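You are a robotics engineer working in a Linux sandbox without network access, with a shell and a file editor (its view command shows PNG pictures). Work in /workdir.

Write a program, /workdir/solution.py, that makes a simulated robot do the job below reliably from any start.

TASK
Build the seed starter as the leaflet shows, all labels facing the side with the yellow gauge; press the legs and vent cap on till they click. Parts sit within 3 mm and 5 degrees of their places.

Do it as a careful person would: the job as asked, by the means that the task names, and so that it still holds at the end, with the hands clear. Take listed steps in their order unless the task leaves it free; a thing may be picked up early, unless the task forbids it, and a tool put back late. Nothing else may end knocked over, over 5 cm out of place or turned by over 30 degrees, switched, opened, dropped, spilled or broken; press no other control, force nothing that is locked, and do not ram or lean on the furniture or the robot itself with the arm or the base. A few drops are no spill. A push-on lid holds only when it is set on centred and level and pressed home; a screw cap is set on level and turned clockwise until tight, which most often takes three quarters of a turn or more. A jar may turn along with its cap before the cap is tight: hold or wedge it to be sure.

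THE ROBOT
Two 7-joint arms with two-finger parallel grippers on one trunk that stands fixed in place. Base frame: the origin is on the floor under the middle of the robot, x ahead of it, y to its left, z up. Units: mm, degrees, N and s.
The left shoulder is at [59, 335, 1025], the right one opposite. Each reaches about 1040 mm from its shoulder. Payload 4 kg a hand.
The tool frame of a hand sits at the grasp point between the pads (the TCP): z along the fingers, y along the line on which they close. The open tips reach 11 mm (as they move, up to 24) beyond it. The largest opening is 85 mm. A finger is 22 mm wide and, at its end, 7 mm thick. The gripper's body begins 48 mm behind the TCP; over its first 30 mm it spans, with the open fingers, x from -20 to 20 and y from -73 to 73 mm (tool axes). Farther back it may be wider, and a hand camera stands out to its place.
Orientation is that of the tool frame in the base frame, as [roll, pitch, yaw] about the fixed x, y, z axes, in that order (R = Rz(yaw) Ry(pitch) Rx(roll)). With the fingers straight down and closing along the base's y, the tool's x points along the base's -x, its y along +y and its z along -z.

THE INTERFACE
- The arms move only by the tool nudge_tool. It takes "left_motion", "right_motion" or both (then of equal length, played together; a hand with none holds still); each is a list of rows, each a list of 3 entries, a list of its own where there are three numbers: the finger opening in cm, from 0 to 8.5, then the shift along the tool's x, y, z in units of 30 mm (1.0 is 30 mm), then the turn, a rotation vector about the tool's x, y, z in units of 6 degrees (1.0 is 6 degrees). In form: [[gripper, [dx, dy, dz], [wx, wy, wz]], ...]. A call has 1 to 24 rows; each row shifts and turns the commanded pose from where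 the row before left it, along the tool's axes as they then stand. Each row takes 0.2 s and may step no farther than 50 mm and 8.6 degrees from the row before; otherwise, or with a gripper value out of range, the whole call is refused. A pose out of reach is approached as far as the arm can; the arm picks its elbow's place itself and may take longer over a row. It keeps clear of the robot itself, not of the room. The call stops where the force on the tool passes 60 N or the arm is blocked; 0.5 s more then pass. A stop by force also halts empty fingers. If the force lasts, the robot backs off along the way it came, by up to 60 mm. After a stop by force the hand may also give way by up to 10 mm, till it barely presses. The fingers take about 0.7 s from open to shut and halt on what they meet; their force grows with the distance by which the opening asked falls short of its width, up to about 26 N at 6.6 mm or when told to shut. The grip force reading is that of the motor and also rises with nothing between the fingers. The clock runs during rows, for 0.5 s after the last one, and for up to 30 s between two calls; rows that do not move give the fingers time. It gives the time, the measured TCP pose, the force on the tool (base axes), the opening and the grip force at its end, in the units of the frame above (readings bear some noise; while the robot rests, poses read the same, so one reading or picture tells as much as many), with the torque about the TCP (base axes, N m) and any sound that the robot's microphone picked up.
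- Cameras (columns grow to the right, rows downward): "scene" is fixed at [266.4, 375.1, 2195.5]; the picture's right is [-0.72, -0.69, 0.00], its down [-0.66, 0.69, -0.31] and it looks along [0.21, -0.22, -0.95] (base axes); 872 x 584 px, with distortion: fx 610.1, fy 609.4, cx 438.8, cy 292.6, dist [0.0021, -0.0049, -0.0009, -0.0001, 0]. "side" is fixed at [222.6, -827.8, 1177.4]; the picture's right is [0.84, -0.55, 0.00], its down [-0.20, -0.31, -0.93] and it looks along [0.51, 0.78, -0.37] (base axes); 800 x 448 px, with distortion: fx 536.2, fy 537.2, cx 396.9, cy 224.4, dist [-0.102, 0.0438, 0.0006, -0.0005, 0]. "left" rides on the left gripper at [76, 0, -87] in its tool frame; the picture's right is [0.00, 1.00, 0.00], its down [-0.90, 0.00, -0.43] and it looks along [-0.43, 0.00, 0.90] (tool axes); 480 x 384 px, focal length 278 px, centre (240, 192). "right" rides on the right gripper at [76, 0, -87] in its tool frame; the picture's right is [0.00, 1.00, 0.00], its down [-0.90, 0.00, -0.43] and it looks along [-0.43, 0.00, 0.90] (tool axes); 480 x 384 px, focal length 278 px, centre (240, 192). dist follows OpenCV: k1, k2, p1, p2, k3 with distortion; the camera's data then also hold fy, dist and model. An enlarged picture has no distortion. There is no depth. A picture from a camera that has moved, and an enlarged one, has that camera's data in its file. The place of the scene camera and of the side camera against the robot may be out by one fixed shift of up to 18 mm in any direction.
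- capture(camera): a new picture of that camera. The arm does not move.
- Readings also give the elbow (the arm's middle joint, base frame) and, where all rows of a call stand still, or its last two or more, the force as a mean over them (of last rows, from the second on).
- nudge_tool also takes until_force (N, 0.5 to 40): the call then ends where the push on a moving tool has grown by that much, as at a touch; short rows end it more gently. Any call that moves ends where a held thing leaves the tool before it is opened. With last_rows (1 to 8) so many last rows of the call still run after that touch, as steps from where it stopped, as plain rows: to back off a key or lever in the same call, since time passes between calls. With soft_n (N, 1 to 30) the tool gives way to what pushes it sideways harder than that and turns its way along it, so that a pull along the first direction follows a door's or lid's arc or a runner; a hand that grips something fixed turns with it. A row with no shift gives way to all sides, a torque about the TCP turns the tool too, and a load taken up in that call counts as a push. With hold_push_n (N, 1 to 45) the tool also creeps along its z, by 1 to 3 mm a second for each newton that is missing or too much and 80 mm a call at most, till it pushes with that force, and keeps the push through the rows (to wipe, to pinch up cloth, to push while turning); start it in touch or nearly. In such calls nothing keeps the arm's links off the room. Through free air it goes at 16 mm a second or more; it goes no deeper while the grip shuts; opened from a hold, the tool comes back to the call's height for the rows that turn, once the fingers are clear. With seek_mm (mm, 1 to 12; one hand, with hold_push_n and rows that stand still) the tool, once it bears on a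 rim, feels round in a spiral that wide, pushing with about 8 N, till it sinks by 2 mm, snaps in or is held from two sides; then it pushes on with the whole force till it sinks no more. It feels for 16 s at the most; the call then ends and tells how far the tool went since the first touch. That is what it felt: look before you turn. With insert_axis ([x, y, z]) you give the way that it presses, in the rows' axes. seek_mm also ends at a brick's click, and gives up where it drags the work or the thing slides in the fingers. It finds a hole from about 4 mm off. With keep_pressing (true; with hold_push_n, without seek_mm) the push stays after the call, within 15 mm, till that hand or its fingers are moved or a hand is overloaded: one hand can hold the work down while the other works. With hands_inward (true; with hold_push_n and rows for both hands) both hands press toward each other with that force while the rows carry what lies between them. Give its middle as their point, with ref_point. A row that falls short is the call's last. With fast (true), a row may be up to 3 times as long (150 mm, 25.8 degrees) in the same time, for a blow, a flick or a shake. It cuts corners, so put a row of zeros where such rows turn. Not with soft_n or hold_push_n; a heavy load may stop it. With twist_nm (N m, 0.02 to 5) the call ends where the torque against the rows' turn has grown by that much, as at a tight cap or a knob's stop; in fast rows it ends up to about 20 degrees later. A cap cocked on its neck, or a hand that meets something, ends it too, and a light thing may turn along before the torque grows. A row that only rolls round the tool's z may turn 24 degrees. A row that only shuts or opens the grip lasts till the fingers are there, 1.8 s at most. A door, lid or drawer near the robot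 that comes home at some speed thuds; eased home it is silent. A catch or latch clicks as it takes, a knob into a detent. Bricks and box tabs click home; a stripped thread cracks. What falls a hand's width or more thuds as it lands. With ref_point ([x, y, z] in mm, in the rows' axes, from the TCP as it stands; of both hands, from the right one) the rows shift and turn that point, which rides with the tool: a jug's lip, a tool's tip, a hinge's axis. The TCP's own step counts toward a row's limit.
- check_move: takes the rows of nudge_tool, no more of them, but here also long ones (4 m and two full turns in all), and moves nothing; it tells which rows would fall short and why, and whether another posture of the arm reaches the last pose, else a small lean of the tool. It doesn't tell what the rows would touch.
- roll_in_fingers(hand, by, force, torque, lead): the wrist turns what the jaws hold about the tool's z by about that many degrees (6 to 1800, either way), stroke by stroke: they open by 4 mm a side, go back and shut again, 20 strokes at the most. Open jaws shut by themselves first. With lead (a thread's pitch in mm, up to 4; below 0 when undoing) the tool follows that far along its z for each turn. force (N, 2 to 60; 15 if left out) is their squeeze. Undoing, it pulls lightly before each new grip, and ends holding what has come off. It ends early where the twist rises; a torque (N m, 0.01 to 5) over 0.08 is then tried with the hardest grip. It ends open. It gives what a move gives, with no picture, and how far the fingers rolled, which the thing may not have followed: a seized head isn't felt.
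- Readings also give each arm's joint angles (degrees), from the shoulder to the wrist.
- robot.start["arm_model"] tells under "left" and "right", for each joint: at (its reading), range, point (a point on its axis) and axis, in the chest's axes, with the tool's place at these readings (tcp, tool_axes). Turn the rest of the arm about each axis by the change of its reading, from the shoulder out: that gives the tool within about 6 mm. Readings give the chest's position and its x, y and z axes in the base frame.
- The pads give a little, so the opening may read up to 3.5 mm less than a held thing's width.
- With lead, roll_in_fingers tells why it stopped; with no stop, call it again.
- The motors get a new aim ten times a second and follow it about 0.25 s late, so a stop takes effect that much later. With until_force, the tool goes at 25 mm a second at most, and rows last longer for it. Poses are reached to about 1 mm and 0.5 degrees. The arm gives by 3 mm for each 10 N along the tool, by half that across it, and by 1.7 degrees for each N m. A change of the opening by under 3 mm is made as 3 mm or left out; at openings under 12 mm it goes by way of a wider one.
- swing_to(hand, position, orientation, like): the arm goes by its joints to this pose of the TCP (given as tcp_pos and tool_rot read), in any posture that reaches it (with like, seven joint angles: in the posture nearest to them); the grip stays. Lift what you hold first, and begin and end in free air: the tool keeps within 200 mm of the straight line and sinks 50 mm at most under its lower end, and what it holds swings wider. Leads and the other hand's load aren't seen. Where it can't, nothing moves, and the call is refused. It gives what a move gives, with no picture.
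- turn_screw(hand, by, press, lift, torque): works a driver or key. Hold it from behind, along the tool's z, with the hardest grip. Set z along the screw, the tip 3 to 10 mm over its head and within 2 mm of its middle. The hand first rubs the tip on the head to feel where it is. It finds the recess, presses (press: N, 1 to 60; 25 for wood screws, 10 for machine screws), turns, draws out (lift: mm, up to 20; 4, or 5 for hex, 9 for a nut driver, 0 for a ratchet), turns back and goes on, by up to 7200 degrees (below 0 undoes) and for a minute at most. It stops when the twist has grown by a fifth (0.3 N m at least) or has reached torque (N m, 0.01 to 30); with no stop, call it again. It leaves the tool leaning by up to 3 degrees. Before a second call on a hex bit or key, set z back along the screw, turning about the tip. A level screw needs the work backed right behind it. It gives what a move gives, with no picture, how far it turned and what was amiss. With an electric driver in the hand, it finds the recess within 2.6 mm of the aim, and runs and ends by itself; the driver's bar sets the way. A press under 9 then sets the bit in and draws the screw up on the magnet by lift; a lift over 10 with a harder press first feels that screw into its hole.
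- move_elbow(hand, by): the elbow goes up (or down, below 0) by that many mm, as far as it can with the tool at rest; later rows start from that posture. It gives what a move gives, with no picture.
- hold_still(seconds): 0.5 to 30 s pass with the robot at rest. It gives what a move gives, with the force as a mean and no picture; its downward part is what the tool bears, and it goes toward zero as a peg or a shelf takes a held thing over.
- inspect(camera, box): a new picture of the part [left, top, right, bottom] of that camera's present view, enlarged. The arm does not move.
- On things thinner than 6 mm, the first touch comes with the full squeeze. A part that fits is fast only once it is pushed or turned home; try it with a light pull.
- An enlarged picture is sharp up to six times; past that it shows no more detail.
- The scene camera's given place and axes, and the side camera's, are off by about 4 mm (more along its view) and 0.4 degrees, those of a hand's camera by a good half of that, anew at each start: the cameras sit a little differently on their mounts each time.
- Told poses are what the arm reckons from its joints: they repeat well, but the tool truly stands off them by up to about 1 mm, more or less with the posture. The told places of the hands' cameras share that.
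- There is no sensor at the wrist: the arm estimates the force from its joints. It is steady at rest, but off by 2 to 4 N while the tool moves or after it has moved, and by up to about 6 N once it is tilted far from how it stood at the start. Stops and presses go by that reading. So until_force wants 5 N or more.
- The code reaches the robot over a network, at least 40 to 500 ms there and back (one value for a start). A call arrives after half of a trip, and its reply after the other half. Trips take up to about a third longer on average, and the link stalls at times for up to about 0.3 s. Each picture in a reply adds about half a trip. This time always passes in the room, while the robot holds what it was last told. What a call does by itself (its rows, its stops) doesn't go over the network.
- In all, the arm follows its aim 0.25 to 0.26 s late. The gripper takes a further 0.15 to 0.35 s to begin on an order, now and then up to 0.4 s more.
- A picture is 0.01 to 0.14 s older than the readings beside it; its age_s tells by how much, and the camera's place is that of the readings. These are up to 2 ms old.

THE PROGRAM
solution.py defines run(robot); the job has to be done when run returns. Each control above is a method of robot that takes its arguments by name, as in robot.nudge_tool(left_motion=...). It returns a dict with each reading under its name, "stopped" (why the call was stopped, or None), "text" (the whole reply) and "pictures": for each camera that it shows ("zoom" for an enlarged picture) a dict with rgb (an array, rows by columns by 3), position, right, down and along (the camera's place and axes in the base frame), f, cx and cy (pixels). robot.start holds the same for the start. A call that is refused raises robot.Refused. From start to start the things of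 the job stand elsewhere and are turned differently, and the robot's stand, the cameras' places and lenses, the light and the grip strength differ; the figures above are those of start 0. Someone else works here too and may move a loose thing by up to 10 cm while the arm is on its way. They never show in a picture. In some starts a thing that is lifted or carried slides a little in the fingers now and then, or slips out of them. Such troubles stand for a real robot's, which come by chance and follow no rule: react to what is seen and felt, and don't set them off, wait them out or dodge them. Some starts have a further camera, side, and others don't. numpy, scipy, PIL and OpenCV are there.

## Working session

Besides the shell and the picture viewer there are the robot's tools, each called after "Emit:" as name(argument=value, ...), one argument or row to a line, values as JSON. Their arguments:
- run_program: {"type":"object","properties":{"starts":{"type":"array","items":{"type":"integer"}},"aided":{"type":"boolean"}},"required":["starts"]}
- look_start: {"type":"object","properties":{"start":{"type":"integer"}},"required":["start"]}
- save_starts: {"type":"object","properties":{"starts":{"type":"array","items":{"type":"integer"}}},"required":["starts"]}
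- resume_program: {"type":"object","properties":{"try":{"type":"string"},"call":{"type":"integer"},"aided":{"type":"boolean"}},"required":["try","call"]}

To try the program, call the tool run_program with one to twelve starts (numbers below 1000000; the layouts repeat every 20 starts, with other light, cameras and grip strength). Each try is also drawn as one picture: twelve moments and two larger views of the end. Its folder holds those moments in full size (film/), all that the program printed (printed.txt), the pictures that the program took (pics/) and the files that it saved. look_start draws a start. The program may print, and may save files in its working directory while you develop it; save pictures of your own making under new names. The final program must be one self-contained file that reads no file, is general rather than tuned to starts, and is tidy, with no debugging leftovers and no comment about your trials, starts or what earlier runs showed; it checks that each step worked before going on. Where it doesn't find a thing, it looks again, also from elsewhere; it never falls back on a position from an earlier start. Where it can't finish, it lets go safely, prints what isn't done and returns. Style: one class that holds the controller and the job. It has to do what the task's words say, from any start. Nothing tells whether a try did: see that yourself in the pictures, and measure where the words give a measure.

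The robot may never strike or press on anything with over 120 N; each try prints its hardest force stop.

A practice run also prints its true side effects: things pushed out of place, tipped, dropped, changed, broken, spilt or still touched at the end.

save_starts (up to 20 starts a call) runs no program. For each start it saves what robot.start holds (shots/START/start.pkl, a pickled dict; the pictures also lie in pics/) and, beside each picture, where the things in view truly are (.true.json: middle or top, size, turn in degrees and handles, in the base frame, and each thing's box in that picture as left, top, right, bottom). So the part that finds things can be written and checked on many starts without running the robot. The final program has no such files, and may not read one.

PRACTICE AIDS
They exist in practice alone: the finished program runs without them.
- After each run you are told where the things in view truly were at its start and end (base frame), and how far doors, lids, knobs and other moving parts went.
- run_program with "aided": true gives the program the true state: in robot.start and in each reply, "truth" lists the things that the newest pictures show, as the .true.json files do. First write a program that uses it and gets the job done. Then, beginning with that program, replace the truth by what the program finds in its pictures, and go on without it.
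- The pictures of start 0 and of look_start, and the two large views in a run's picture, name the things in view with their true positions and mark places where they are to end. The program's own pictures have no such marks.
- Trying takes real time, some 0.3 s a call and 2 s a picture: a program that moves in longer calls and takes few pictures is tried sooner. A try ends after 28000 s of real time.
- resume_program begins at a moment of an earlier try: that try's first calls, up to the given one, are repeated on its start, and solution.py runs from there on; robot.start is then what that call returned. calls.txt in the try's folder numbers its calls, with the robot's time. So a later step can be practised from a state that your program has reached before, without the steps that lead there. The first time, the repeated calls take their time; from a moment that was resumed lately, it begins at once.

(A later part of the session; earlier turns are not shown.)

```bash
cd /workdir && wc -l src/*.py dev/*.py && cat src/10_head.py src/20_parts.py
```

```text
   121 src/10_head.py
   281 src/20_parts.py
   234 src/30_class.py
   269 src/40_vision.py
   244 src/45_survey.py
   133 src/47_strays.py
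   207 src/50_plan.py
   328 src/60_skills.py
    35 dev/ba.py
    74 dev/base.py
     8 dev/build.py
    18 dev/colors.py
    55 dev/dimlib.py
    79 dev/dims.py
    20 dev/dims2.py
     7 dev/dims3.py
    15 dev/env.py
    13 dev/gripview.py
   100 dev/hook.py
    19 dev/mkresume.py
    12 dev/mont.py
    15 dev/ortho.py
    27 dev/refine.py
     9 dev/sub.py
    18 dev/t_dome.py
    13 dev/t_feat.py
    20 dev/t_legs.py
    30 dev/t_none.py
    26 dev/t_plan.py
     9 dev/t_press.py
    37 dev/t_scene.py
    34 dev/t_stock.py
     8 dev/x_survey.py
  2518 total
"""Builds the seed starter of the leaflet: legs, deck, pots, labels, dome and vent cap.

Lengths are in mm and angles in degrees.  A pose is a 4 x 4 matrix in the robot's base frame.
Every part has its origin in the middle of its foot, z up and its long side along y, so that all
seats share the orientation of the tray, whose gauge lies towards -x.
"""
from functools import lru_cache
from itertools import product
from types import SimpleNamespace as Record

import cv2
import numpy as np
from scipy.optimize import least_squares
from scipy.spatial import ConvexHull
from scipy.spatial.transform import Rotation

# ---------------------------------------------------------------------------------- geometry


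def pose_at(position=(0, 0, 0), turn=(0, 0, 0)):
    """Pose from a position and a rotation vector."""
    pose = np.eye(4)
    pose[:3, :3] = Rotation.from_rotvec(np.asarray(turn, float), degrees=True).as_matrix()
    pose[:3, 3] = position
    return pose


def upright(position, yaw=0.0):
    return pose_at(position, (0, 0, yaw))


def lying(middle, yaw, length):
    """Pose of a part that lies with its z axis along `yaw` and its x axis down."""
    return upright(middle, yaw) @ pose_at(turn=(0, 90, 0)) @ pose_at((0, 0, -length / 2))


def tool_pose(position, heading, lean=0.0):
    """Fingers down with the camera towards `heading`; the tips swing that way by `lean`."""
    return upright(position, heading) @ pose_at(turn=(0, -lean, 0)) @ pose_at(turn=(180, 0, 0))


def shifted(pose, shift):
    moved = pose.copy()
    moved[:3, 3] += shift
    return moved


def raised(pose, height):
    return shifted(pose, (0, 0, height))


def inverse(pose):
    return np.linalg.inv(pose)


def carried(pose, points):
    return np.asarray(points, float) @ pose[:3, :3].T + pose[:3, 3]


def turn_of(pose):
    return Rotation.from_matrix(pose[:3, :3]).as_rotvec(degrees=True)


def azimuth(vector):
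    return np.degrees(np.arctan2(vector[..., 1], vector[..., 0]))


def tilt_of(pose):
    return np.degrees(np.arccos(np.clip(pose[2, 2], -1, 1)))


def wrapped(angle):
    return (angle + 180) % 360 - 180


def unit(vectors):
    return vectors / (np.linalg.norm(vectors, axis=-1, keepdims=True) + 1e-9)


def crossing(boxes, eye, rays):
    """How far along each ray it first enters one of the boxes; infinite if it misses them."""
    rays = rays[..., None, :] + 1e-9
    ends = [(boxes[:, :3] - eye) / rays, (boxes[:, 3:] - eye) / rays]
    enter, leave = np.minimum(*ends).max(-1), np.maximum(*ends).min(-1)
    return np.where((enter < leave) & (leave > 0), enter, np.inf).min(-1)


def ring(radius, z, centre=(0, 0)):
    angle = np.linspace(0, 2 * np.pi, 36, endpoint=False)
    return np.c_[centre[0] + radius * np.cos(angle), centre[1] + radius * np.sin(angle),
                 np.full(36, float(z))]


def oblong(half_x, half_y, z, corner=0.1, centre=(0, 0)):
    angle = np.radians(np.add.outer([0, 90, 180, 270], [0, 30, 60, 90]))
    x = np.c_[[1, -1, -1, 1]] * (half_x - corner) + corner * np.cos(angle)
    y = np.c_[[1, 1, -1, -1]] * (half_y - corner) + corner * np.sin(angle)
    return np.c_[centre[0] + x.ravel(), centre[1] + y.ravel(), np.full(16, float(z))]


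def box(half_x, half_y, bottom, top, centre=(0, 0)):
    return [centre[0] - half_x, centre[1] - half_y, bottom,
            centre[0] + half_x, centre[1] + half_y, top]


def walls(half_x, half_y, thickness, bottom, top):
    half = thickness / 2
    return ([box(half, half_y, bottom, top, (side * (half_x - half), 0)) for side in (-1, 1)]
            + [box(half_x, half, bottom, top, (0, side * (half_y - half))) for side in (-1, 1)])


def skin(boxes, spacing):
    """Points on the faces of boxes."""
    points = []
    for low, high in np.reshape(boxes, (-1, 2, 3)):
        counts = np.ceil((high - low) / spacing).astype(int) + 1
        grid = np.stack(np.meshgrid(*map(np.linspace, low, high, counts)), -1).reshape(-1, 3)
        points.append(grid[((grid == low) | (grid == high)).any(1)])
    return np.vstack(points)


# ----------------------------------------------------------------------------------- the kit

# Weights on the logarithms of red, green and blue that rise by 1 or more on entering a thing.
BLUISH = (-5, -5, 10)
WHITISH = (-3.5, -3.5, 10)
GREENISH = (-5, 5, 0)
REDDISH = (5, -5, 0)
YELLOWISH = (0, 5, -5)
WOODEN = (4, 0, -4)
GLASSY = (-20, 0, 20)
SLATY = (0, -7, 7)
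LIGHT = (1.5, 1.5, 1.5)
DARK = (-1.5, -1.5, -1.5)

PEG_PLACES = list(product((50, -50), (-102, 102)))
POT_PLACES = list(product((36, -36), (60, 0, -60)))     # the back row, then the front row
LABEL_ORDER = ("red label", "yellow label", "blue label")
RACK_PLACES = (-95, -57, -19, 19, 57, 95)
TRAY_FLOOR, DECK_LEVEL, DECK_PLATE, RACK_FLOOR = 4.0, 44.0, 5.5, 6.0
SLOT_FLOOR, CHIMNEY_TOP, LEG_HOLD = 28.0, 109.0, 24.0
# How far above its seat a part may first touch what takes it.
ENTRY = {"leg": 9, "deck": 10, "pot": 46, "dome": 62, "cap": 13, **dict.fromkeys(LABEL_ORDER, 33)}
# How far short of its seat a part may come to rest and still be in.
SLACK = {"leg": 4.5, "deck": 4, "pot": 8, "dome": 4, "cap": 6.5, **dict.fromkeys(LABEL_ORDER, 16)}
CAP_LEVEL = 96.0
CLICKING = ("leg", "cap")
CONVINCING = {"dome": 0.3, "rack": 0.4, "pot": 0.45}


def spread_of(kind):
    """How far a first sighting may be out, in three shifts and three turns."""
    if kind in LABEL_ORDER:
        return 2, 2, 0.5, 1.5, 2, 2
    return {"deck": (5, 5, 2, 4, 4, 3), "dome": (10, 10, 0.7, 0.2, 0.2, 4),
            "pot": (5, 5, 0.7, 0.3, 0.3, 8),
            "leg": (4, 4, 0.5, 0.5, 0.5, 8)}.get(kind, (5, 5, 0.7, 0.3, 0.3, 3))


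def edge(rings, tints, within=(), beyond=(), facing=0):
    """A convex piece whose outline shows, inside and outside those of its sister pieces."""
    return Record(points=np.vstack(rings), tints=np.array(tints, np.float32).T,
                  within=within, beyond=beyond, facing=facing)


def shape(edges, boxes, turns=2):
    """`turns` is the order of the symmetry about z, 0 for a round part."""
    boxes = np.array(boxes, float)
    return Record(edges=edges, boxes=boxes, turns=turns,
                  points=np.vstack([piece.points for piece in edges]),
                  corners=np.array([skin([each], 500) for each in boxes]), skin=skin(boxes, 14),
                  height=boxes[:, 5].max())


def deck_edges():
    edges = [edge([oblong(79, 120, 0), oblong(79, 120, 12)], [BLUISH, SLATY])]
    through = -np.array([BLUISH, SLATY])
    for place in POT_PLACES:
        first = len(edges)
        edges += [edge([oblong(24, 24, 2, centre=place)], through, within=[first + 1]),
                  edge([oblong(24, 24, 4.5, centre=place)], through, within=[first])]
    return edges


def peg_edge(place):
    return edge([ring(4, 4.5, place), ring(4, 11.6, place), ring(2.85, 13.6, place)], [REDDISH])


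def label_shape(tints):
    plate = [oblong(1.1, half, z) for half, z in ((2.5, 0), (9, 10), (9, 77), (6, 80))]
    return shape([edge(plate, tints)], [box(1.1, 9, 0, 80)])


SHAPES = {
    "tray": shape(
        [edge([oblong(97.2, 137.2, 30, 8), oblong(90, 130, 1, 8)], [GREENISH])]
        + [peg_edge(place) for place in PEG_PLACES],
        walls(97.2, 137.2, 4, 0, 30) + [box(93, 133, 0, 3), box(5, 22, 0, 30, (-100, 0))]
        + [box(halves[0], halves[1], 0, 12, (x * centre[0], y * centre[1]))
           for x, y in product((-1, 1), repeat=2)
           for halves, centre in (((8, 26), (102, 124)), ((26, 8), (84, 142)))]),
    "peg": shape([peg_edge((0, 0))], [box(4, 4, 0, 13)], 0),
    "leg": shape(
        [edge([ring(8, 0), ring(8, 40)], [WHITISH, REDDISH], beyond=[1]),
         edge([ring(4, 40), ring(4, 46.8), ring(2.25, 50)], [WHITISH, REDDISH], beyond=[0]),
         edge([ring(2.25, 50)], 2 * np.array([LIGHT, DARK]), within=[0], facing=1),
         edge([ring(4, 40), ring(4, 46.8)], 2 * np.array([LIGHT, DARK]), within=[0], facing=1)],
        [box(8, 8, 0, 40), box(4, 4, 40, 50)], 0),
    "deck": shape(
        deck_edges(),
        walls(79.5, 120.5, 2.5, 0, 13) + [box(12, 120, 0, DECK_PLATE)]
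        + [box(9, 120, 0, DECK_PLATE, (x, 0)) for x in (-69, 69)]
        + [box(79, half, 0, DECK_PLATE, (0, side * y))
           for side in (-1, 1) for half, y in ((6, 30), (18, 102))]),
    "pins": shape([edge([ring(2.4, 10, place)], 2 * np.array([LIGHT])) for place in PEG_PLACES],
                  [box(54, 106, 0, 10)]),
    "pot": shape(
        [edge([oblong(19.2, 19.2, 0, 3.5), oblong(25, 25, 61, 3.5)], [REDDISH]),
         edge([oblong(23.7, 23.7, 61, 2.3)], [(-3, 0, 0)], facing=1),
         edge([oblong(1.6, 9.5, 56)], [DARK], facing=1)],
        [box(22, 22, 0, 30), box(25, 25, 30, 61)]),
    "red label": label_shape([REDDISH]),
    "yellow label": label_shape([YELLOWISH]),
    "blue label": label_shape([BLUISH]),
    "dome": shape(
        [edge([oblong(75, 116, 0, 4), oblong(60.3, 102, 81.3, 5.4)], [GLASSY], beyond=[1]),
         edge([ring(15, 82.7), ring(15, 106.3), ring(13.6, 107.5)], [(20, -20, 0), LIGHT]),
         edge([ring(10.9, 107.5)], [DARK], facing=1),
         edge([oblong(60.3, 102, 81.3, 5.4)], [GLASSY], beyond=[1], facing=1)],
        [box(75, 116, 0, 30), box(70, 111, 30, 60), box(64, 106, 60, 85),
         box(15, 15, 85, CHIMNEY_TOP)]),
    "cap": shape(
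        [edge([ring(19, 0), ring(19, 14), ring(17, 16)], [GREENISH])], [box(19, 19, 0, 16)], 0),
    "rack": shape(
        [edge([oblong(19, 113, 0), oblong(19, 113, 31.5)], [WOODEN])]
        + [edge([oblong(3.4, 11.7, 31.5, centre=(0, y))], [DARK], facing=1) for y in RACK_PLACES],
        [box(19, 113, 0, 30)]),
    "block": shape(
        [edge([oblong(18, 80, 0), oblong(18, 80, 14.5)], [WOODEN])]
        + [edge([ring(8.5, 14.5, (0, y))], [DARK], facing=1) for y in (-60, -20, 20, 60)],
        [box(18, 80, 0, 14.5)]),
    "slats": shape([edge([oblong(90, 130, 14)], [LIGHT])],
                   [box(90, 14, 0, 14, (0, y)) for y in (-105, 105)]
                   + [box(14, 120, 0, 14, (x, 0)) for x in (-80, 80)]),
    # The wide open pads in the tool's frame; the boxes are the fingers behind them.
    "pads": shape(
        [edge([oblong(half, 3.2, z, centre=(0, y))
               for half, z in ((8.3, 10.9), (11.2, 6.9), (11.2, -26))], [DARK, REDDISH, BLUISH])
         for y in (-46, 46)], [box(12, 4, -40, -1, (0, y)) for y in (-51, 51)]),
}


def part(kind, pose, loose=True, exact=False, slot=None, score=1.0):
    """A known thing; `slot` is its place in the rack and `barred` lists grasps that failed."""
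    return Record(kind=kind, pose=pose, loose=loose, exact=exact, slot=slot, score=score, barred=[])


def middle_of(thing):
    return carried(thing.pose, (0, 0, SHAPES[thing.kind].height / 2))


# Red against green, blue against both, and lightness, all relative to the table; with spreads.
MATERIALS = {
    "table": ((0.02, -0.03, -0.15), (0.06, 0.07, 0.45)),
    "wood": ((0.19, -0.29, -0.35), (0.06, 0.08, 0.35)),
    "clay": ((0.44, -0.35, -0.7), (0.08, 0.08, 0.4)),
    "soil": ((0.22, -0.15, -0.95), (0.05, 0.05, 0.3)),
    "green": ((-0.41, 0.11, -0.75), (0.1, 0.06, 0.4)),
    "slate": ((-0.08, 0.25, -0.85), (0.05, 0.06, 0.25)),
    "white": ((-0.05, 0.15, 0.1), (0.04, 0.045, 0.35)),
    "red": ((0.72, -0.48, -0.73), (0.12, 0.08, 0.35)),
    "yellow": ((0.15, -1.0, -0.48), (0.08, 0.2, 0.35)),
    "blue": ((-0.3, 0.57, -0.39), (0.1, 0.1, 0.35)),
}
MADE_OF = {"tray": "green", "cap": "green", "deck": "slate", "pot": "clay", "rack": "wood",
           "block": "wood", "slats": "table", "leg": "white", "peg": "white", "dome": "white",
           **{kind: kind.split()[0] for kind in LABEL_ORDER}}
COUNTS = {"tray": 1, "deck": 1, "dome": 1, "block": 1, "rack": 1, "pot": 6, "cap": 1, "leg": 4,
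          **dict.fromkeys(LABEL_ORDER, 2)}


@lru_cache(maxsize=None)
def patches(kind):
    """Equal patches on a part's hull: places about its middle, normals and materials."""
    model, chance = SHAPES[kind], np.random.default_rng(0)
    hull = ConvexHull(model.points)
    corners = model.points[hull.simplices]
    areas = np.linalg.norm(np.cross(*np.moveaxis(corners[:, 1:] - corners[:, :1], 1, 0)), axis=1)
    faces = chance.choice(len(areas), 4000, p=areas / areas.sum())
    points = (corners[faces] * chance.dirichlet((1, 1, 1), 4000)[..., None]).sum(1)
    solid = ((points[:, None, :2] > model.boxes[:, :2] - 1)
             & (points[:, None, :2] < model.boxes[:, 3:5] + 1)).all(-1).any(1)
    chosen, apart = [], np.where(solid, np.inf, 0)
    for _ in range(160):
        chosen.append(apart.argmax())
        spot = np.c_[points, 4 * hull.equations[faces, :3]]
        apart = np.minimum(apart, np.linalg.norm(spot - spot[chosen[-1]], axis=1))
    normals = hull.equations[faces[chosen], :3]
    return Record(points=points[chosen] - (0, 0, model.height / 2), normals=normals,
                  soil=((kind == "pot") & (normals[:, 2] > 0.9)).astype(int))


def sight(colour, heights, plan, holes=(), period=180, least=0.55, sure=0.5):
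    """How a loose thing shows from above: `colour` tests tints relative to the table's."""
    return Record(colour=colour, heights=heights, plan=plan, holes=holes,
                  period=period, least=least, sure=sure)


def is_green(red, blue, light):
    return red < -0.25


def is_wood(red, blue, light):
    return (blue < -0.15) & (red > 0.07) & (light > -0.85)


def is_glassy(red, blue, light):
    return (blue - red > 0.06) & (red < -0.015) & (red > -0.2) & (light > -0.5)


SIGHTS = {
    "tray": sight(is_green, (0, 28), [oblong(93, 133, 0)]),
    "deck": sight(lambda red, blue, light: (blue > 0.1) & (light < -0.6) & (red > -0.25),
                  (16,), [oblong(79, 120, 0)], [oblong(23, 23, 0, centre=at) for at in POT_PLACES]),
    "dome": sight(is_glassy, (15, 85), [oblong(62, 103, 0)], least=0.35, sure=0.2),
    "block": sight(is_wood, (0, 14), [oblong(18, 80, 0)], least=0.4, sure=0.55),
    "rack": sight(is_wood, (0, 32), [oblong(18, 111, 0)], least=0.4, sure=0.3),
    "pot": sight(lambda red, blue, light: (red > 0.12) & (light < -0.55),
                 (0, 30, 61), [oblong(21, 21, 0)], period=90),
    "cap": sight(is_green, (0, 16), [ring(18, 0)], period=1, sure=0.6),
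    "leg": sight(lambda red, blue, light: (blue > 0.05) & (abs(red) < 0.15) & (light > -0.6),
                 (8,), [oblong(8, 20, 0, centre=(0, -5)), oblong(4, 5, 0, centre=(0, 20))],
                 period=360, least=0.4, sure=0.66),
}

# --------------------------------------------------------------------------------- the robot

HANDS = {"left": 1, "right": -1}
UPPER_ARM, FOREARM, HAND_LENGTH = 420.8, 314.4, 309.6
CAMERA_MOUNT = pose_at((75.85, 0, -87.2), (0, -25.47, 0)) @ pose_at(turn=(0, 0, 90))
LONGEST_SPAN = 728.0
TABLE_GUESS = 740.0
CELL, GRID = 5.0, 360
LEANS = (-45, -30, -15, 0, 10, 20, 30, 38, 45)


def cells(points):
    """Columns and rows of points in a plan of the table."""
    return np.clip(points[:, :2] / CELL + (0, GRID / 2), 0, GRID - 1).round().astype(np.int32)


def other_hand(hand):
    return "left" if hand == "right" else "right"


def tip_reach(opening):
    """How far the finger tips stand out past the tool point."""
    return np.sqrt(57.15 ** 2 - (opening / 2 - 4.9) ** 2) - 32.3


def finger_boxes(opening):
    gap, tip = opening / 2, tip_reach(opening)
    return np.array([box(half_x, wide / 2, tip - back, tip - front, (0, side * (gap + wide / 2)))
                     for side in (-1, 1)
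                     for half_x, wide, front, back in ((11, 7, 0, 7), (11, 13, 7, 37),
                                                       (18, 21, 35, 50), (18, 37, 41, 58))])


def body_boxes(opening):
    tip = tip_reach(opening)
    return np.array([box(20, 56 + opening / 4, tip - 72, tip - 56),
                     box(20, 64 + opening / 7, -102, tip - 72), box(40, 40, -230, -85),
                     box(10, 18, -130, -78, (-48, 0)), box(31, 16, -130, -80, (69, 0)),
                     box(22, 46, -175, -125, (60, 0))])


def hand_screens(tool, opening):
    """The parts of a hand that show in its own camera."""
    palm = body_boxes(opening)[:2]
    palm[0, 5] = -48
    return [(tool, finger_boxes(opening)), (tool, palm)]


@lru_cache(maxsize=None)
def hand_points(opening):
    """Points on the fingers and on the rest of the hand."""
    fingers = finger_boxes(opening)
    slim = fingers[:, 3] < 15
    return skin(fingers[slim], 3.5), skin(np.vstack([fingers[~slim], body_boxes(opening)]), 12)


def grasp(point, heading, lean, width, cost=0.0, frame=np.eye(4)):
    """Pads whose lowest corners are level with a point and that cover the line above it."""
    side = np.sign(lean) or 1
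    back = side * 11 * max(1 - abs(lean) / 45, 0)
    corner = carried(upright(point, heading), (-back, 0, 0))
    tool = tool_pose(corner, heading, lean) @ pose_at((side * 11, 0, -tip_reach(width)))
    return Record(tool=frame @ tool, pivot=frame @ upright(np.add(point, (0, 0, 8)), heading),
                  width=width, lean=lean,
                  cost=cost + (lean / (40 if lean > 0 else 20)) ** 2)
```

```bash
cd /workdir && cat src/30_class.py src/40_vision.py
```

```text
class SeedStarterBuilder:
    """The controller of both arms and the job that they do."""

    def __init__(self, robot):
        self.robot = robot
        self.readings = robot.start
        self.sounds = ""
        self.table = TABLE_GUESS
        self.camera_error = {camera: np.eye(4) for camera in ("scene", *HANDS)}
        self.shoulder = {hand: np.add(robot.start["chest position"],
                                      robot.start["arm_model"][hand]["point"][0]) * (1, 1, 0)
                         + (0, 0, robot.start["chest position"][2]) for hand in HANDS}
        self.offset = {}
        self.lens = {hand: self.unpack(robot.start["pictures"][hand], hand) for hand in HANDS}
        self.aim = {hand: self.tool(hand) for hand in HANDS}
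        self.grip = dict.fromkeys(HANDS, 85.0)
        self.load = dict.fromkeys(HANDS)
        self.parked = dict.fromkeys(HANDS, False)
        self.tray = None
        self.things = []
        self.trail = {}
        self.white = {}
        self.steps = []

    @staticmethod
    def require(success, what):
        if not success:
            raise RuntimeError(what)

    # ------------------------------------------------------------------------------- the arms

    def command(self, control, **arguments):
        self.readings = getattr(self.robot, control)(**arguments)
        self.sounds += str(self.readings.get("heard", ""))
        return not self.readings["stopped"]

    def tool(self, hand):
        """The measured pose of a hand."""
        pose = pose_at(self.readings[hand + "_tcp_pos"])
        pose[:3, :3] = Rotation.from_euler("xyz", self.readings[hand + "_tool_rot"],
                                           degrees=True).as_matrix()
        return pose

    def opening(self, hand):
        return float(np.clip(self.readings[hand + "_grip_width"], 0, 85))

    def force(self, hand):
        return np.array(self.readings[hand + "_ft_force"], float)

    def follow(self, hand, poses, **options):
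        """Sends a hand through poses, one a row; False if it was stopped."""
        for first in range(0, len(poses), 24):
            rows = []
            for pose in poses[first:first + 24]:
                step = inverse(self.aim[hand]) @ pose
                rows.append([self.grip[hand] / 10, (step[:3, 3] / 30).tolist(),
                             (turn_of(step) / 6).tolist()])
                self.aim[hand] = pose
            self.parked[hand] = False
            if not self.command("nudge_tool", **{hand + "_motion": rows}, **options):
                self.aim[hand] = self.tool(hand)
                return False
        return True

    def set_grip(self, hand, opening):
        self.grip[hand] = min(opening, 85.0)
        self.follow(hand, [self.aim[hand]])

    def open_wide(self, hand):
        if self.opening(hand) < 80:
            self.set_grip(hand, 85)

    def wrist(self, hand, tool):
        """From the shoulder to the wrist."""
        return tool[..., :3, 3] - HAND_LENGTH * tool[..., :3, 2] - self.shoulder[hand]

    def heading(self, hand, tool):
        """The camera's side, counted on from the arm's own direction as the wrist turns it."""
        arm = azimuth(self.wrist(hand, tool))
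        return arm + wrapped(azimuth(tool[..., :3, 1]) + 90 - arm)

    def within_reach(self, hand, tool):
        """The pose, drawn level towards the shoulder as far as the arm needs."""
        wrist = self.wrist(hand, tool)
        level = np.hypot(*wrist[:2])
        most = np.sqrt(max(LONGEST_SPAN ** 2 - wrist[2] ** 2, 1))
        return shifted(tool, np.r_[wrist[:2], 0] * min(most / level - 1, 0))

    def way(self, hand, start, end, pace=42.0):
        """Poses from start to end, easing in and out and turning the way the wrist allows."""
        headings = [self.heading(hand, pose) for pose in (start, end)]
        first, last = (upright((0, 0, 0), -heading) @ pose
                       for heading, pose in zip(headings, (start, end)))
        swing = turn_of(inverse(first) @ last)
        turn = abs(headings[1] - headings[0]) + np.linalg.norm(swing)
        length = np.linalg.norm(end[:3, 3] - start[:3, 3])
        if length < 0.01 and turn < 0.01:
            return []
        count = int(np.ceil(1.5 * max((length + 1.5 * turn) / pace, turn / 8)))
        poses = []
        for share in np.arange(1, count + 1) / count:
            share = share * share * (3 - 2 * share)
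            pose = (upright((0, 0, 0), headings[0] + share * (headings[1] - headings[0]))
                    @ first @ pose_at(turn=share * swing))
            pose[:3, 3] = start[:3, 3] + share * (end[:3, 3] - start[:3, 3])
            poses.append(self.within_reach(hand, pose))
        return poses

    def glide(self, hand, *stations, lead=(), pace=42.0):
        """Moves through free air by straight stretches and makes up for what the arm lags."""
        poses, last = list(lead), [self.aim[hand], *lead][-1]
        for station in stations:
            station = self.within_reach(hand, station)
            poses += self.way(hand, last, station, pace)
            last = station
        if not self.follow(hand, poses):
            return False
        for _ in range(2):
            miss = inverse(self.tool(hand)) @ last
            if np.linalg.norm(miss[:3, 3]) < 1.5 and np.linalg.norm(turn_of(miss)) < 0.8:
                return True
            self.aim[hand] = self.tool(hand)
            if not self.follow(hand, self.way(hand, self.aim[hand], last, pace)):
                return False
        return np.linalg.norm(self.tool(hand)[:3, 3] - last[:3, 3]) < 4

    def bulk(self, hand):
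        """Points on a hand and its load, in the tool's frame."""
        load = self.load[hand]
        if not load:
            return np.vstack(hand_points(round(self.grip[hand])))
        return np.vstack([*hand_points(round(load.width)),
                          carried(load.hold, SHAPES[load.thing.kind].skin)])

    def lowest(self, hand, tool):
        return carried(tool, self.bulk(hand))[:, 2].min()

    def relief(self):
        """Heights over the bench in cells, with the leaflet and all things somewhat widened."""
        heights = np.full((GRID, GRID), self.table + 12, np.float32)
        boxes = [corners for thing in self.standing()
                 for corners in carried(thing.pose, SHAPES[thing.kind].corners)]
        for corners in sorted(boxes, key=lambda corners: corners[:, 2].max()):
            cv2.fillConvexPoly(heights, cv2.convexHull(cells(corners)),
                               max(float(corners[:, 2].max()), self.table + 12))
        (left, near), (_, far) = cells(self.tray.pose[:3, 3] + [(150, -240, 0), (0, 240, 0)])
        slope = self.table + np.minimum(1.2 * CELL * np.arange(GRID - left), 230)
        heights[near:far, left:] = np.maximum(heights[near:far, left:], slope)
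        return cv2.dilate(heights, cv2.getStructuringElement(cv2.MORPH_ELLIPSE, (9, 9)))

    def headroom(self, hand, tools):
        """For each pose, the least height of the tool at which hand and load pass over all."""
        relief, bulk = self.relief(), self.bulk(hand)
        points = [carried(tool, bulk) for tool in tools]
        return np.array([tool[2, 3] + 15 + (relief[tuple(cells(each).T[::-1])] - each[:, 2]).max()
                         for tool, each in zip(tools, points)])

    def above_all(self, hand, tool):
        """The pose, raised till the hand and its load clear the highest thing on the table."""
        tops = [carried(thing.pose, SHAPES[thing.kind].points)[:, 2].max()
                for thing in self.standing()]
        clear = max([self.table + CHIMNEY_TOP, *tops]) + 22
        return raised(tool, max(clear - self.lowest(hand, tool), 0))

    def aloft(self, hand, tool):
        """The pose at travelling height; a load goes no higher than it has to."""
        if not self.load[hand]:
            return self.above_all(hand, tool)
        return raised(tool, max(self.headroom(hand, [tool])[0] - tool[2, 3], 0))

    def carry(self, hand, goal):
        """Takes the load to a goal by the lowest of a few bows, away from the table's edge."""
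        start = self.aim[hand]
        line = [start] + self.way(hand, start, goal, 30)
        run = (goal - start)[:3, 3] * (1, 1, 0)
        share = np.linspace(0, 1, len(line))
        share = share * share * (3 - 2 * share)
        apart = abs(np.subtract.outer(*[np.arange(len(line))] * 2))
        bows = []
        for bend in (0, -0.5, 0.5, -1, 1):
            poses = [shifted(pose, bend * each * (1 - each) * np.cross(run, (0, 0, 1)))
                     for pose, each in zip(line, share)]
            needs = self.headroom(hand, poses)
            needs[[0, -1]] = np.maximum(needs[[0, -1]], (start[2, 3], goal[2, 3]))
            levels = (needs - 16 * np.maximum(apart - 1, 0)).max(1)
            poses = [self.within_reach(hand, raised(pose, level - pose[2, 3]))
                     for pose, level in zip(poses, levels)]
            brink = np.maximum(self.tray.pose[0, 3] - 110 - np.array(poses)[:, 0, 3], 0)
            strain = np.minimum(self.strain(hand, np.array(poses)), 30)
            bows.append((np.mean(levels + brink / 2 + strain) + 4 * abs(bend), len(bows), poses))
        poses = min(bows)[2]
        return self.glide(hand, goal, lead=self.way(hand, start, poses[0], 30) + poses[1:], pace=30)

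    def travel(self, hand, goal):
        """Goes up, over and down, passing in front of the leaflet behind the tray."""
        ends = [self.above_all(hand, self.aim[hand]), self.above_all(hand, goal)]
        level = max(ends[0][2, 3], ends[1][2, 3])
        detour = []
        if self.tray and abs(ends[0][1, 3] - ends[1][1, 3]) > 120:
            back = self.tray.pose[0, 3] + 80
            detour = [shifted(end, (back - end[0, 3], 0, 0)) for end in ends if end[0, 3] > back]
        if np.linalg.norm(turn_of(inverse(ends[0]) @ ends[1])) > 20 and not self.parked[hand]:
            ends, detour = ([raised(each, level - each[2, 3]) for each in poses]
                            for poses in (ends, detour))
        return self.glide(hand, ends[0], *detour, ends[1], goal)

    def feel_down(self, hand, goal, step=1.5, push=6.0):
        """Goes down to a goal in short steps till something is touched; returns the way left."""
        self.aim[hand] = self.tool(hand)
        height = self.aim[hand][2, 3] - goal[2, 3]
        heights = np.linspace(height, 0, max(int(np.ceil(height / step)), 1) + 1)
        self.follow(hand, [raised(goal, each) for each in heights[1:]], until_force=push)
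        return self.tool(hand)[2, 3] - goal[2, 3]

    def park(self, hand):
        """Takes an arm aside, out of the other's way and the scene camera's view."""
        if self.parked[hand]:
            return
        side = HANDS[hand]
        self.glide(hand, raised(self.aloft(hand, self.aim[hand]), 50))
        goal = tool_pose(self.shoulder[hand] + (90, side * 330, 25), side * 60)
        angles = Rotation.from_matrix(goal[:3, :3]).as_euler("xyz", degrees=True)
        try:
            self.command("swing_to", hand=hand, position=goal[:3, 3].tolist(),
                         orientation=angles.tolist(), like=[-75, 10, 0, 100, 0, 70, 0])
            self.aim[hand] = self.tool(hand)
        except self.robot.Refused:
            self.glide(hand, goal)
        self.parked[hand] = True

    def give_way(self, hand):
        """Parks the other arm."""
        self.park(other_hand(hand))

    # ------------------------------------------------------------------------------- pictures

    def unpack(self, shot, camera):
        """A picture with its camera's pose as corrected by the calibration."""
        told = np.eye(4)
        told[:3] = np.c_[shot["right"], shot["down"], shot["along"], shot["position"]]
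        picture = Record(rgb=cv2.GaussianBlur(np.asarray(shot["rgb"], np.float32), (0, 0), 0.6),
                         focal=np.array([shot["f"], shot.get("fy", shot["f"])]),
                         centre=np.array([shot["cx"], shot["cy"]]) - 0.5,
                         camera=camera, told=told, screens=[])
        if camera in HANDS:
            # The readings and the pictures tell a hand's place with a steady offset between them.
            offset = (told @ inverse(CAMERA_MOUNT) - self.tool(camera))[:3, 3]
            self.offset[camera] = 0.7 * self.offset.get(camera, offset) + 0.3 * offset
            told[:3, 3] -= self.offset[camera]
            picture.pose = told @ self.camera_error[camera]
            picture.screens = hand_screens(told @ inverse(CAMERA_MOUNT), self.opening(camera))
        else:
            picture.pose = self.camera_error[camera] @ told
        return picture

    def capture(self, camera):
        return self.unpack(self.robot.capture(camera=camera)["pictures"][camera], camera)

    def enlarge(self, camera, low, high):
        reply = self.robot.inspect(camera=camera, box=[int(round(v)) for v in (*low, *high)])
        return self.unpack(reply["pictures"]["zoom"], camera)

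    def close_up(self, hand, points, margin=6.0):
        """The hand camera's picture, enlarged to the part that shows the points."""
        view = self.view_from(hand, self.tool(hand), self.opening(hand))
        pixels, depth = self.project(view, points)
        size = np.array(view.rgb.shape[1::-1])
        pad = margin * view.focal[0] / np.median(depth)
        low, high = np.clip([pixels.min(0) - pad, pixels.max(0) + pad], 0, size)
        half = size / 2 * np.clip(((high - low) / size).max(), 1 / 6, 1)
        if half[0] > 0.45 * size[0]:
            return self.capture(hand)
        middle = np.clip((low + high) / 2, half, size - half)
        return self.enlarge(hand, middle - half, middle + half)

    def view_from(self, hand, tool, opening):
        """The geometry of the picture that a hand would take at a pose."""
        view = Record(**vars(self.lens[hand]))
        view.pose = tool @ CAMERA_MOUNT @ self.camera_error[hand]
        view.screens = hand_screens(tool, opening)
        return view

    @staticmethod
    def project(picture, points):
        seen = (points - picture.pose[:3, 3]) @ picture.pose[:3, :3]
        depth = np.maximum(seen[..., 2], 1.0)
        return seen[..., :2] / depth[..., None] * picture.focal + picture.centre, depth

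    @staticmethod
    def sample(picture, pixels):
        pixels = pixels.astype(np.float32)
        return cv2.remap(picture.rgb, pixels[..., 0], pixels[..., 1], cv2.INTER_LINEAR,
                         borderMode=cv2.BORDER_REPLICATE)

    def in_sight(self, picture, points, screens=()):
        """Which points lie in the picture and behind none of the screens' boxes."""
        pixels, _ = self.project(picture, points)
        seen = ((pixels > 3) & (pixels < np.array(picture.rgb.shape[1::-1]) - 4)).all(-1)
        for pose, boxes in list(screens) + picture.screens:
            local = inverse(pose)
            eye = carried(local, picture.pose[:3, 3])
            seen &= crossing(boxes + np.repeat((-0.8, 0.8), 3), eye,
                             carried(local, points) - eye) > 1
        return seen

    # -------------------------------------------------------------- fitting models to edges

    def outline(self, picture, kind, pose, screens=()):
        """Visible points of a thing's outlines (own frame), their normals and their pieces."""
        edges = SHAPES[kind].edges
        pixels = [self.project(picture, carried(pose, piece.points))[0] for piece in edges]
        corners = [cv2.convexHull(each.astype(np.float32), returnPoints=False)[:, 0]
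                   for each in pixels]
        eye = carried(inverse(pose), picture.pose[:3, 3])
        sides = []
        for each, index in zip(pixels, corners):
            run = each[np.roll(index, -1)] - each[index]
            length = np.linalg.norm(run, axis=1) + 1e-9
            sides.append((each[index], np.c_[run[:, 1], -run[:, 0]] / length[:, None], length))
        points, normals, pieces = [np.zeros((0, 3))], [np.zeros((0, 2))], [np.zeros(0, int)]
        for number, (piece, index) in enumerate(zip(edges, corners)):
            aloft = eye - piece.points[-1]
            if piece.facing and aloft[2] < 0.5 * np.linalg.norm(aloft):
                continue
            _, normal, length = sides[number]
            way = np.r_[0, np.cumsum(length)]
            stops = np.arange(1.0, way[-1], np.clip(way[-1] / 160, 2, 12))
            side = np.searchsorted(way, stops) - 1
            share = ((stops - way[side]) / length[side])[:, None]
            point = ((1 - share) * piece.points[index][side]
                     + share * piece.points[np.roll(index, -1)][side])
            pixel = self.project(picture, carried(pose, point))[0]
            keep = np.ones(len(point), bool)
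            for other in (*piece.within, *piece.beyond):
                start, outward, _ = sides[other]
                inside = (((pixel[:, None] - start) * outward).sum(-1) < 0).all(1)
                keep &= inside == (other in piece.within)
            points.append(point[keep])
            normals.append(normal[side][keep])
            pieces.append(np.full(keep.sum(), number))
        points, normals, pieces = np.vstack(points), np.vstack(normals), np.concatenate(pieces)
        seen = self.in_sight(picture, carried(pose, points), screens)
        return points[seen], normals[seen], pieces[seen]

    def profiles(self, picture, kind, pose, pivot, screens, reach):
        """Colours and edge strengths across the outline, and how it moves with the pose."""
        points, normals, pieces = self.outline(picture, kind, pose, screens)
        if len(points) < 4:
            return None
        world = carried(pose, points)
        pixels, depth = self.project(picture, world)
        scale = picture.focal[0] / np.median(depth)
        half = int(np.ceil(reach * scale)) + 7
        across = np.arange(-half, half + 1.0)
        line = pixels[:, None] + normals[:, None] * across[:, None]
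        along = np.c_[-normals[:, 1], normals[:, 0]][:, None]
        colours = np.mean([self.sample(picture, line + along * k) for k in (-2, -1, 0, 1, 2)], 0)
        logs = np.log(colours + 8)
        drop = np.zeros_like(logs)
        drop[:, 2:-2] = (logs[:, :-4] + logs[:, 1:-3] - logs[:, 3:-1] - logs[:, 4:]) / 2
        strength = np.zeros(drop.shape[:2])
        for number in np.unique(pieces):
            tints = SHAPES[kind].edges[number].tints
            strength[pieces == number] = (drop[pieces == number] @ tints).max(-1)
        local = carried(inverse(pivot), world)
        slopes = np.stack([
            ((self.project(picture, carried(pivot @ pose_at(step[:3], step[3:]), local))[0]
              - pixels) * normals).sum(1) for step in np.eye(6) * 0.01], 1) / 0.01
        return Record(colours=colours, strength=np.maximum(strength, 0), slopes=slopes,
                      half=half, scale=scale, pieces=pieces)

    @staticmethod
    def edge_places(cut, window):
        """Offsets of the edges next to the outline, where inner and outer colour mix evenly."""
        across = np.arange(-cut.half, cut.half + 1)
        rows = np.arange(len(cut.strength))
        nearness = np.exp(-0.5 * (across / window) ** 2) * (abs(across) <= cut.half - 4)
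        peak = (np.sqrt(cut.strength) * nearness).argmax(1)
        peak = np.clip(peak, 4, 2 * cut.half - 4)
        patch = cut.colours[rows[:, None], peak[:, None] + np.arange(-3, 4)]
        change = patch[:, 0] - patch[:, -1]
        steps = np.maximum((-np.diff(patch, axis=1) * change[:, None]).sum(-1), 0) ** 2 + 1e-6
        offsets = across[peak] + steps @ np.arange(-2.5, 3) / steps.sum(1)
        return offsets, np.clip(cut.strength[rows, peak], 0, 1)

    def fit(self, pictures, kind, guess, spread, pivot=None, screens=()):
        """The pose of a thing from its outlines, with the share of them that really show.

        `spread` tells how far the guess may be out: three shifts and three turns about the
        axes of `pivot`, which are by default the base's, through the thing's middle.
        """
        spread = np.array(spread, float)
        if pivot is None:
            pivot = upright(carried(guess, (0, 0, SHAPES[kind].height / 2)))
        hold = inverse(pivot) @ guess
        size = np.linalg.norm(carried(hold, SHAPES[kind].points), axis=1).max()
        reach = 2 * np.hypot(spread[:3].max(), size * np.radians(spread[3:].max()))
        draws = np.random.default_rng(0).normal(size=(1500, 6))
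        change, score = np.zeros(6), 0.0
        for stage, share in enumerate((1, 0.5, 0.2, 0.1, 0.05, 0, 0, 0)):
            here = pivot @ pose_at(change[:3], change[3:])
            cuts = [self.profiles(picture, kind, here @ hold, here, screens,
                                  max(reach * share, 1.5)) for picture in pictures]
            cuts = [cut for cut in cuts if cut]
            if not cuts:
                return guess, 0.0
            if stage < 3:
                trials = np.vstack([np.zeros(6), draws * spread * share])
                merit = sum(self.support(cut, trials, reach * share / 12) for cut in cuts)
                merit = merit / len(cuts) - 0.008 * (((change + trials) / spread) ** 2).sum(1)
                change = change + trials[merit.argmax()]
                continue
            found = [self.edge_places(cut, max(reach * share, 0.5) * cut.scale + 1.5)
                     for cut in cuts]
            offsets, weights = (np.concatenate(each) for each in zip(*found))
            slopes = np.vstack([cut.slopes for cut in cuts])
            noise = np.concatenate([np.full(len(cut.slopes), 0.4 + 0.08 * cut.scale)
                                    for cut in cuts])
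            step = np.zeros(6)
            for slack in (4, 2, 1, 1):
                miss = (offsets - slopes @ step) / noise
                trust = 0.25 * weights ** 2 / (1 + (miss / slack) ** 2) / noise ** 2
                step = np.linalg.solve(slopes.T * trust @ slopes + np.diag(spread ** -2.0),
                                       slopes.T * trust @ offsets - change / spread ** 2)
            change = change + step
            score = ((weights > 0.3) & (abs(miss) < 2.5)).sum() / max(len(miss), 25)
        return pivot @ pose_at(change[:3], change[3:]) @ hold, float(score)

    @staticmethod
    def support(cut, trials, blur):
        """Mean edge strength under the outline for each trial change of the pose."""
        width = 2 * int(blur * cut.scale) + 1
        strength = cv2.dilate(np.tanh(cut.strength).astype(np.float32), np.ones((1, width)))
        strength = cv2.blur(strength, (width, 1))
        index = np.clip(np.rint(cut.slopes @ trials.T).astype(int) + cut.half, 0, 2 * cut.half)
        return np.take_along_axis(strength, index, 1).mean(0)

    # --------------------------------------------------------------------- finding loose things

    def top_view(self, pictures, area, height):
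        """The pictures laid out on a level plane, at 2 mm a cell; NaN where none shows it."""
        grid = np.stack(np.meshgrid(np.arange(area[0], area[2], 2.0),
                                    np.arange(area[1], area[3], 2.0), [height]), -1)[:, :, 0]
        colours = np.full(grid.shape, np.nan, np.float32)
        for picture in pictures:
            pixels, depth = self.project(picture, grid)
            seen = ((pixels > 1) & (pixels < np.array(picture.rgb.shape[1::-1]) - 2)).all(-1)
            blur = picture.focal[0] / np.median(depth) * 0.8
            smooth = Record(rgb=cv2.GaussianBlur(picture.rgb, (0, 0), blur))
            colours[seen] = self.sample(smooth, pixels)[seen]
        return np.log(colours + 8)

    @staticmethod
    def table_colour(logs):
        """The commonest light colour of a top view."""
        logs = logs[np.isfinite(logs[..., 0])]
        light = logs.mean(1)
        return np.median(logs[light > np.percentile(light, 70) - 0.25], axis=0)

    def spot(self, pictures, area, kinds):
        """Likely poses of things of these kinds in an area of the table, best first."""
        views = {height: self.top_view(pictures, area, self.table + height)
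                 for height in {0}.union(*(SIGHTS[kind].heights for kind in kinds))}
        if np.isfinite(views[0]).sum() < 3000:
            return {kind: [] for kind in kinds}
        table = self.table_colour(views[0])
        spots = {}
        for kind in kinds:
            mask = np.ones(views[0].shape[:2], np.float32)
            for height in SIGHTS[kind].heights:
                red, green, blue = np.moveaxis(views[height] - table, -1, 0)
                mask *= SIGHTS[kind].colour(red - green, blue - (red + green) / 2,
                                            (red + green + blue) / 3)
            spots[kind] = [(area[0] + 2 * column, area[1] + 2 * row, yaw)
                           for row, column, yaw in self.matches(mask, kind)]
        return spots

    @staticmethod
    def matches(mask, kind):
        """Cells and yaws at which a thing's plan fills the mask and its surroundings do not."""
        look = SIGHTS[kind]
        radius = max(np.linalg.norm(plan, axis=1).max() for plan in look.plan)
        half = int(radius / 2) + 6
        yaws = np.arange(0, look.period, 6 if radius > 60 else 15)
        best, best_yaw = np.full(mask.shape, -1, np.float32), np.zeros(mask.shape)
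        for yaw in yaws:
            stencil = np.zeros((2 * half + 1, 2 * half + 1), np.float32)
            for plans, value in ((look.plan, 1), (look.holes, 0)):
                for plan in plans:
                    corners = (carried(upright((0, 0, 0), yaw), plan)[:, :2] / 2 + half) * 16
                    cv2.fillConvexPoly(stencil, corners.astype(np.int32), value, shift=4)
            around = (cv2.dilate(stencil, np.ones((9, 9))) - cv2.dilate(stencil, np.ones((3, 3))))
            match = cv2.filter2D(mask, -1, stencil / stencil.sum() - 0.8 * around / around.sum(),
                                 borderType=cv2.BORDER_CONSTANT)
            best_yaw[match > best] = yaw
            best = np.maximum(best, match)
        found = []
        while best.max() > look.least and len(found) < COUNTS[kind] + 3:
            row, column = np.unravel_index(best.argmax(), best.shape)
            found.append((row, column, best_yaw[row, column]))
            cv2.circle(best, (int(column), int(row)), int(radius * 0.35), -1, -1)
        return found
```

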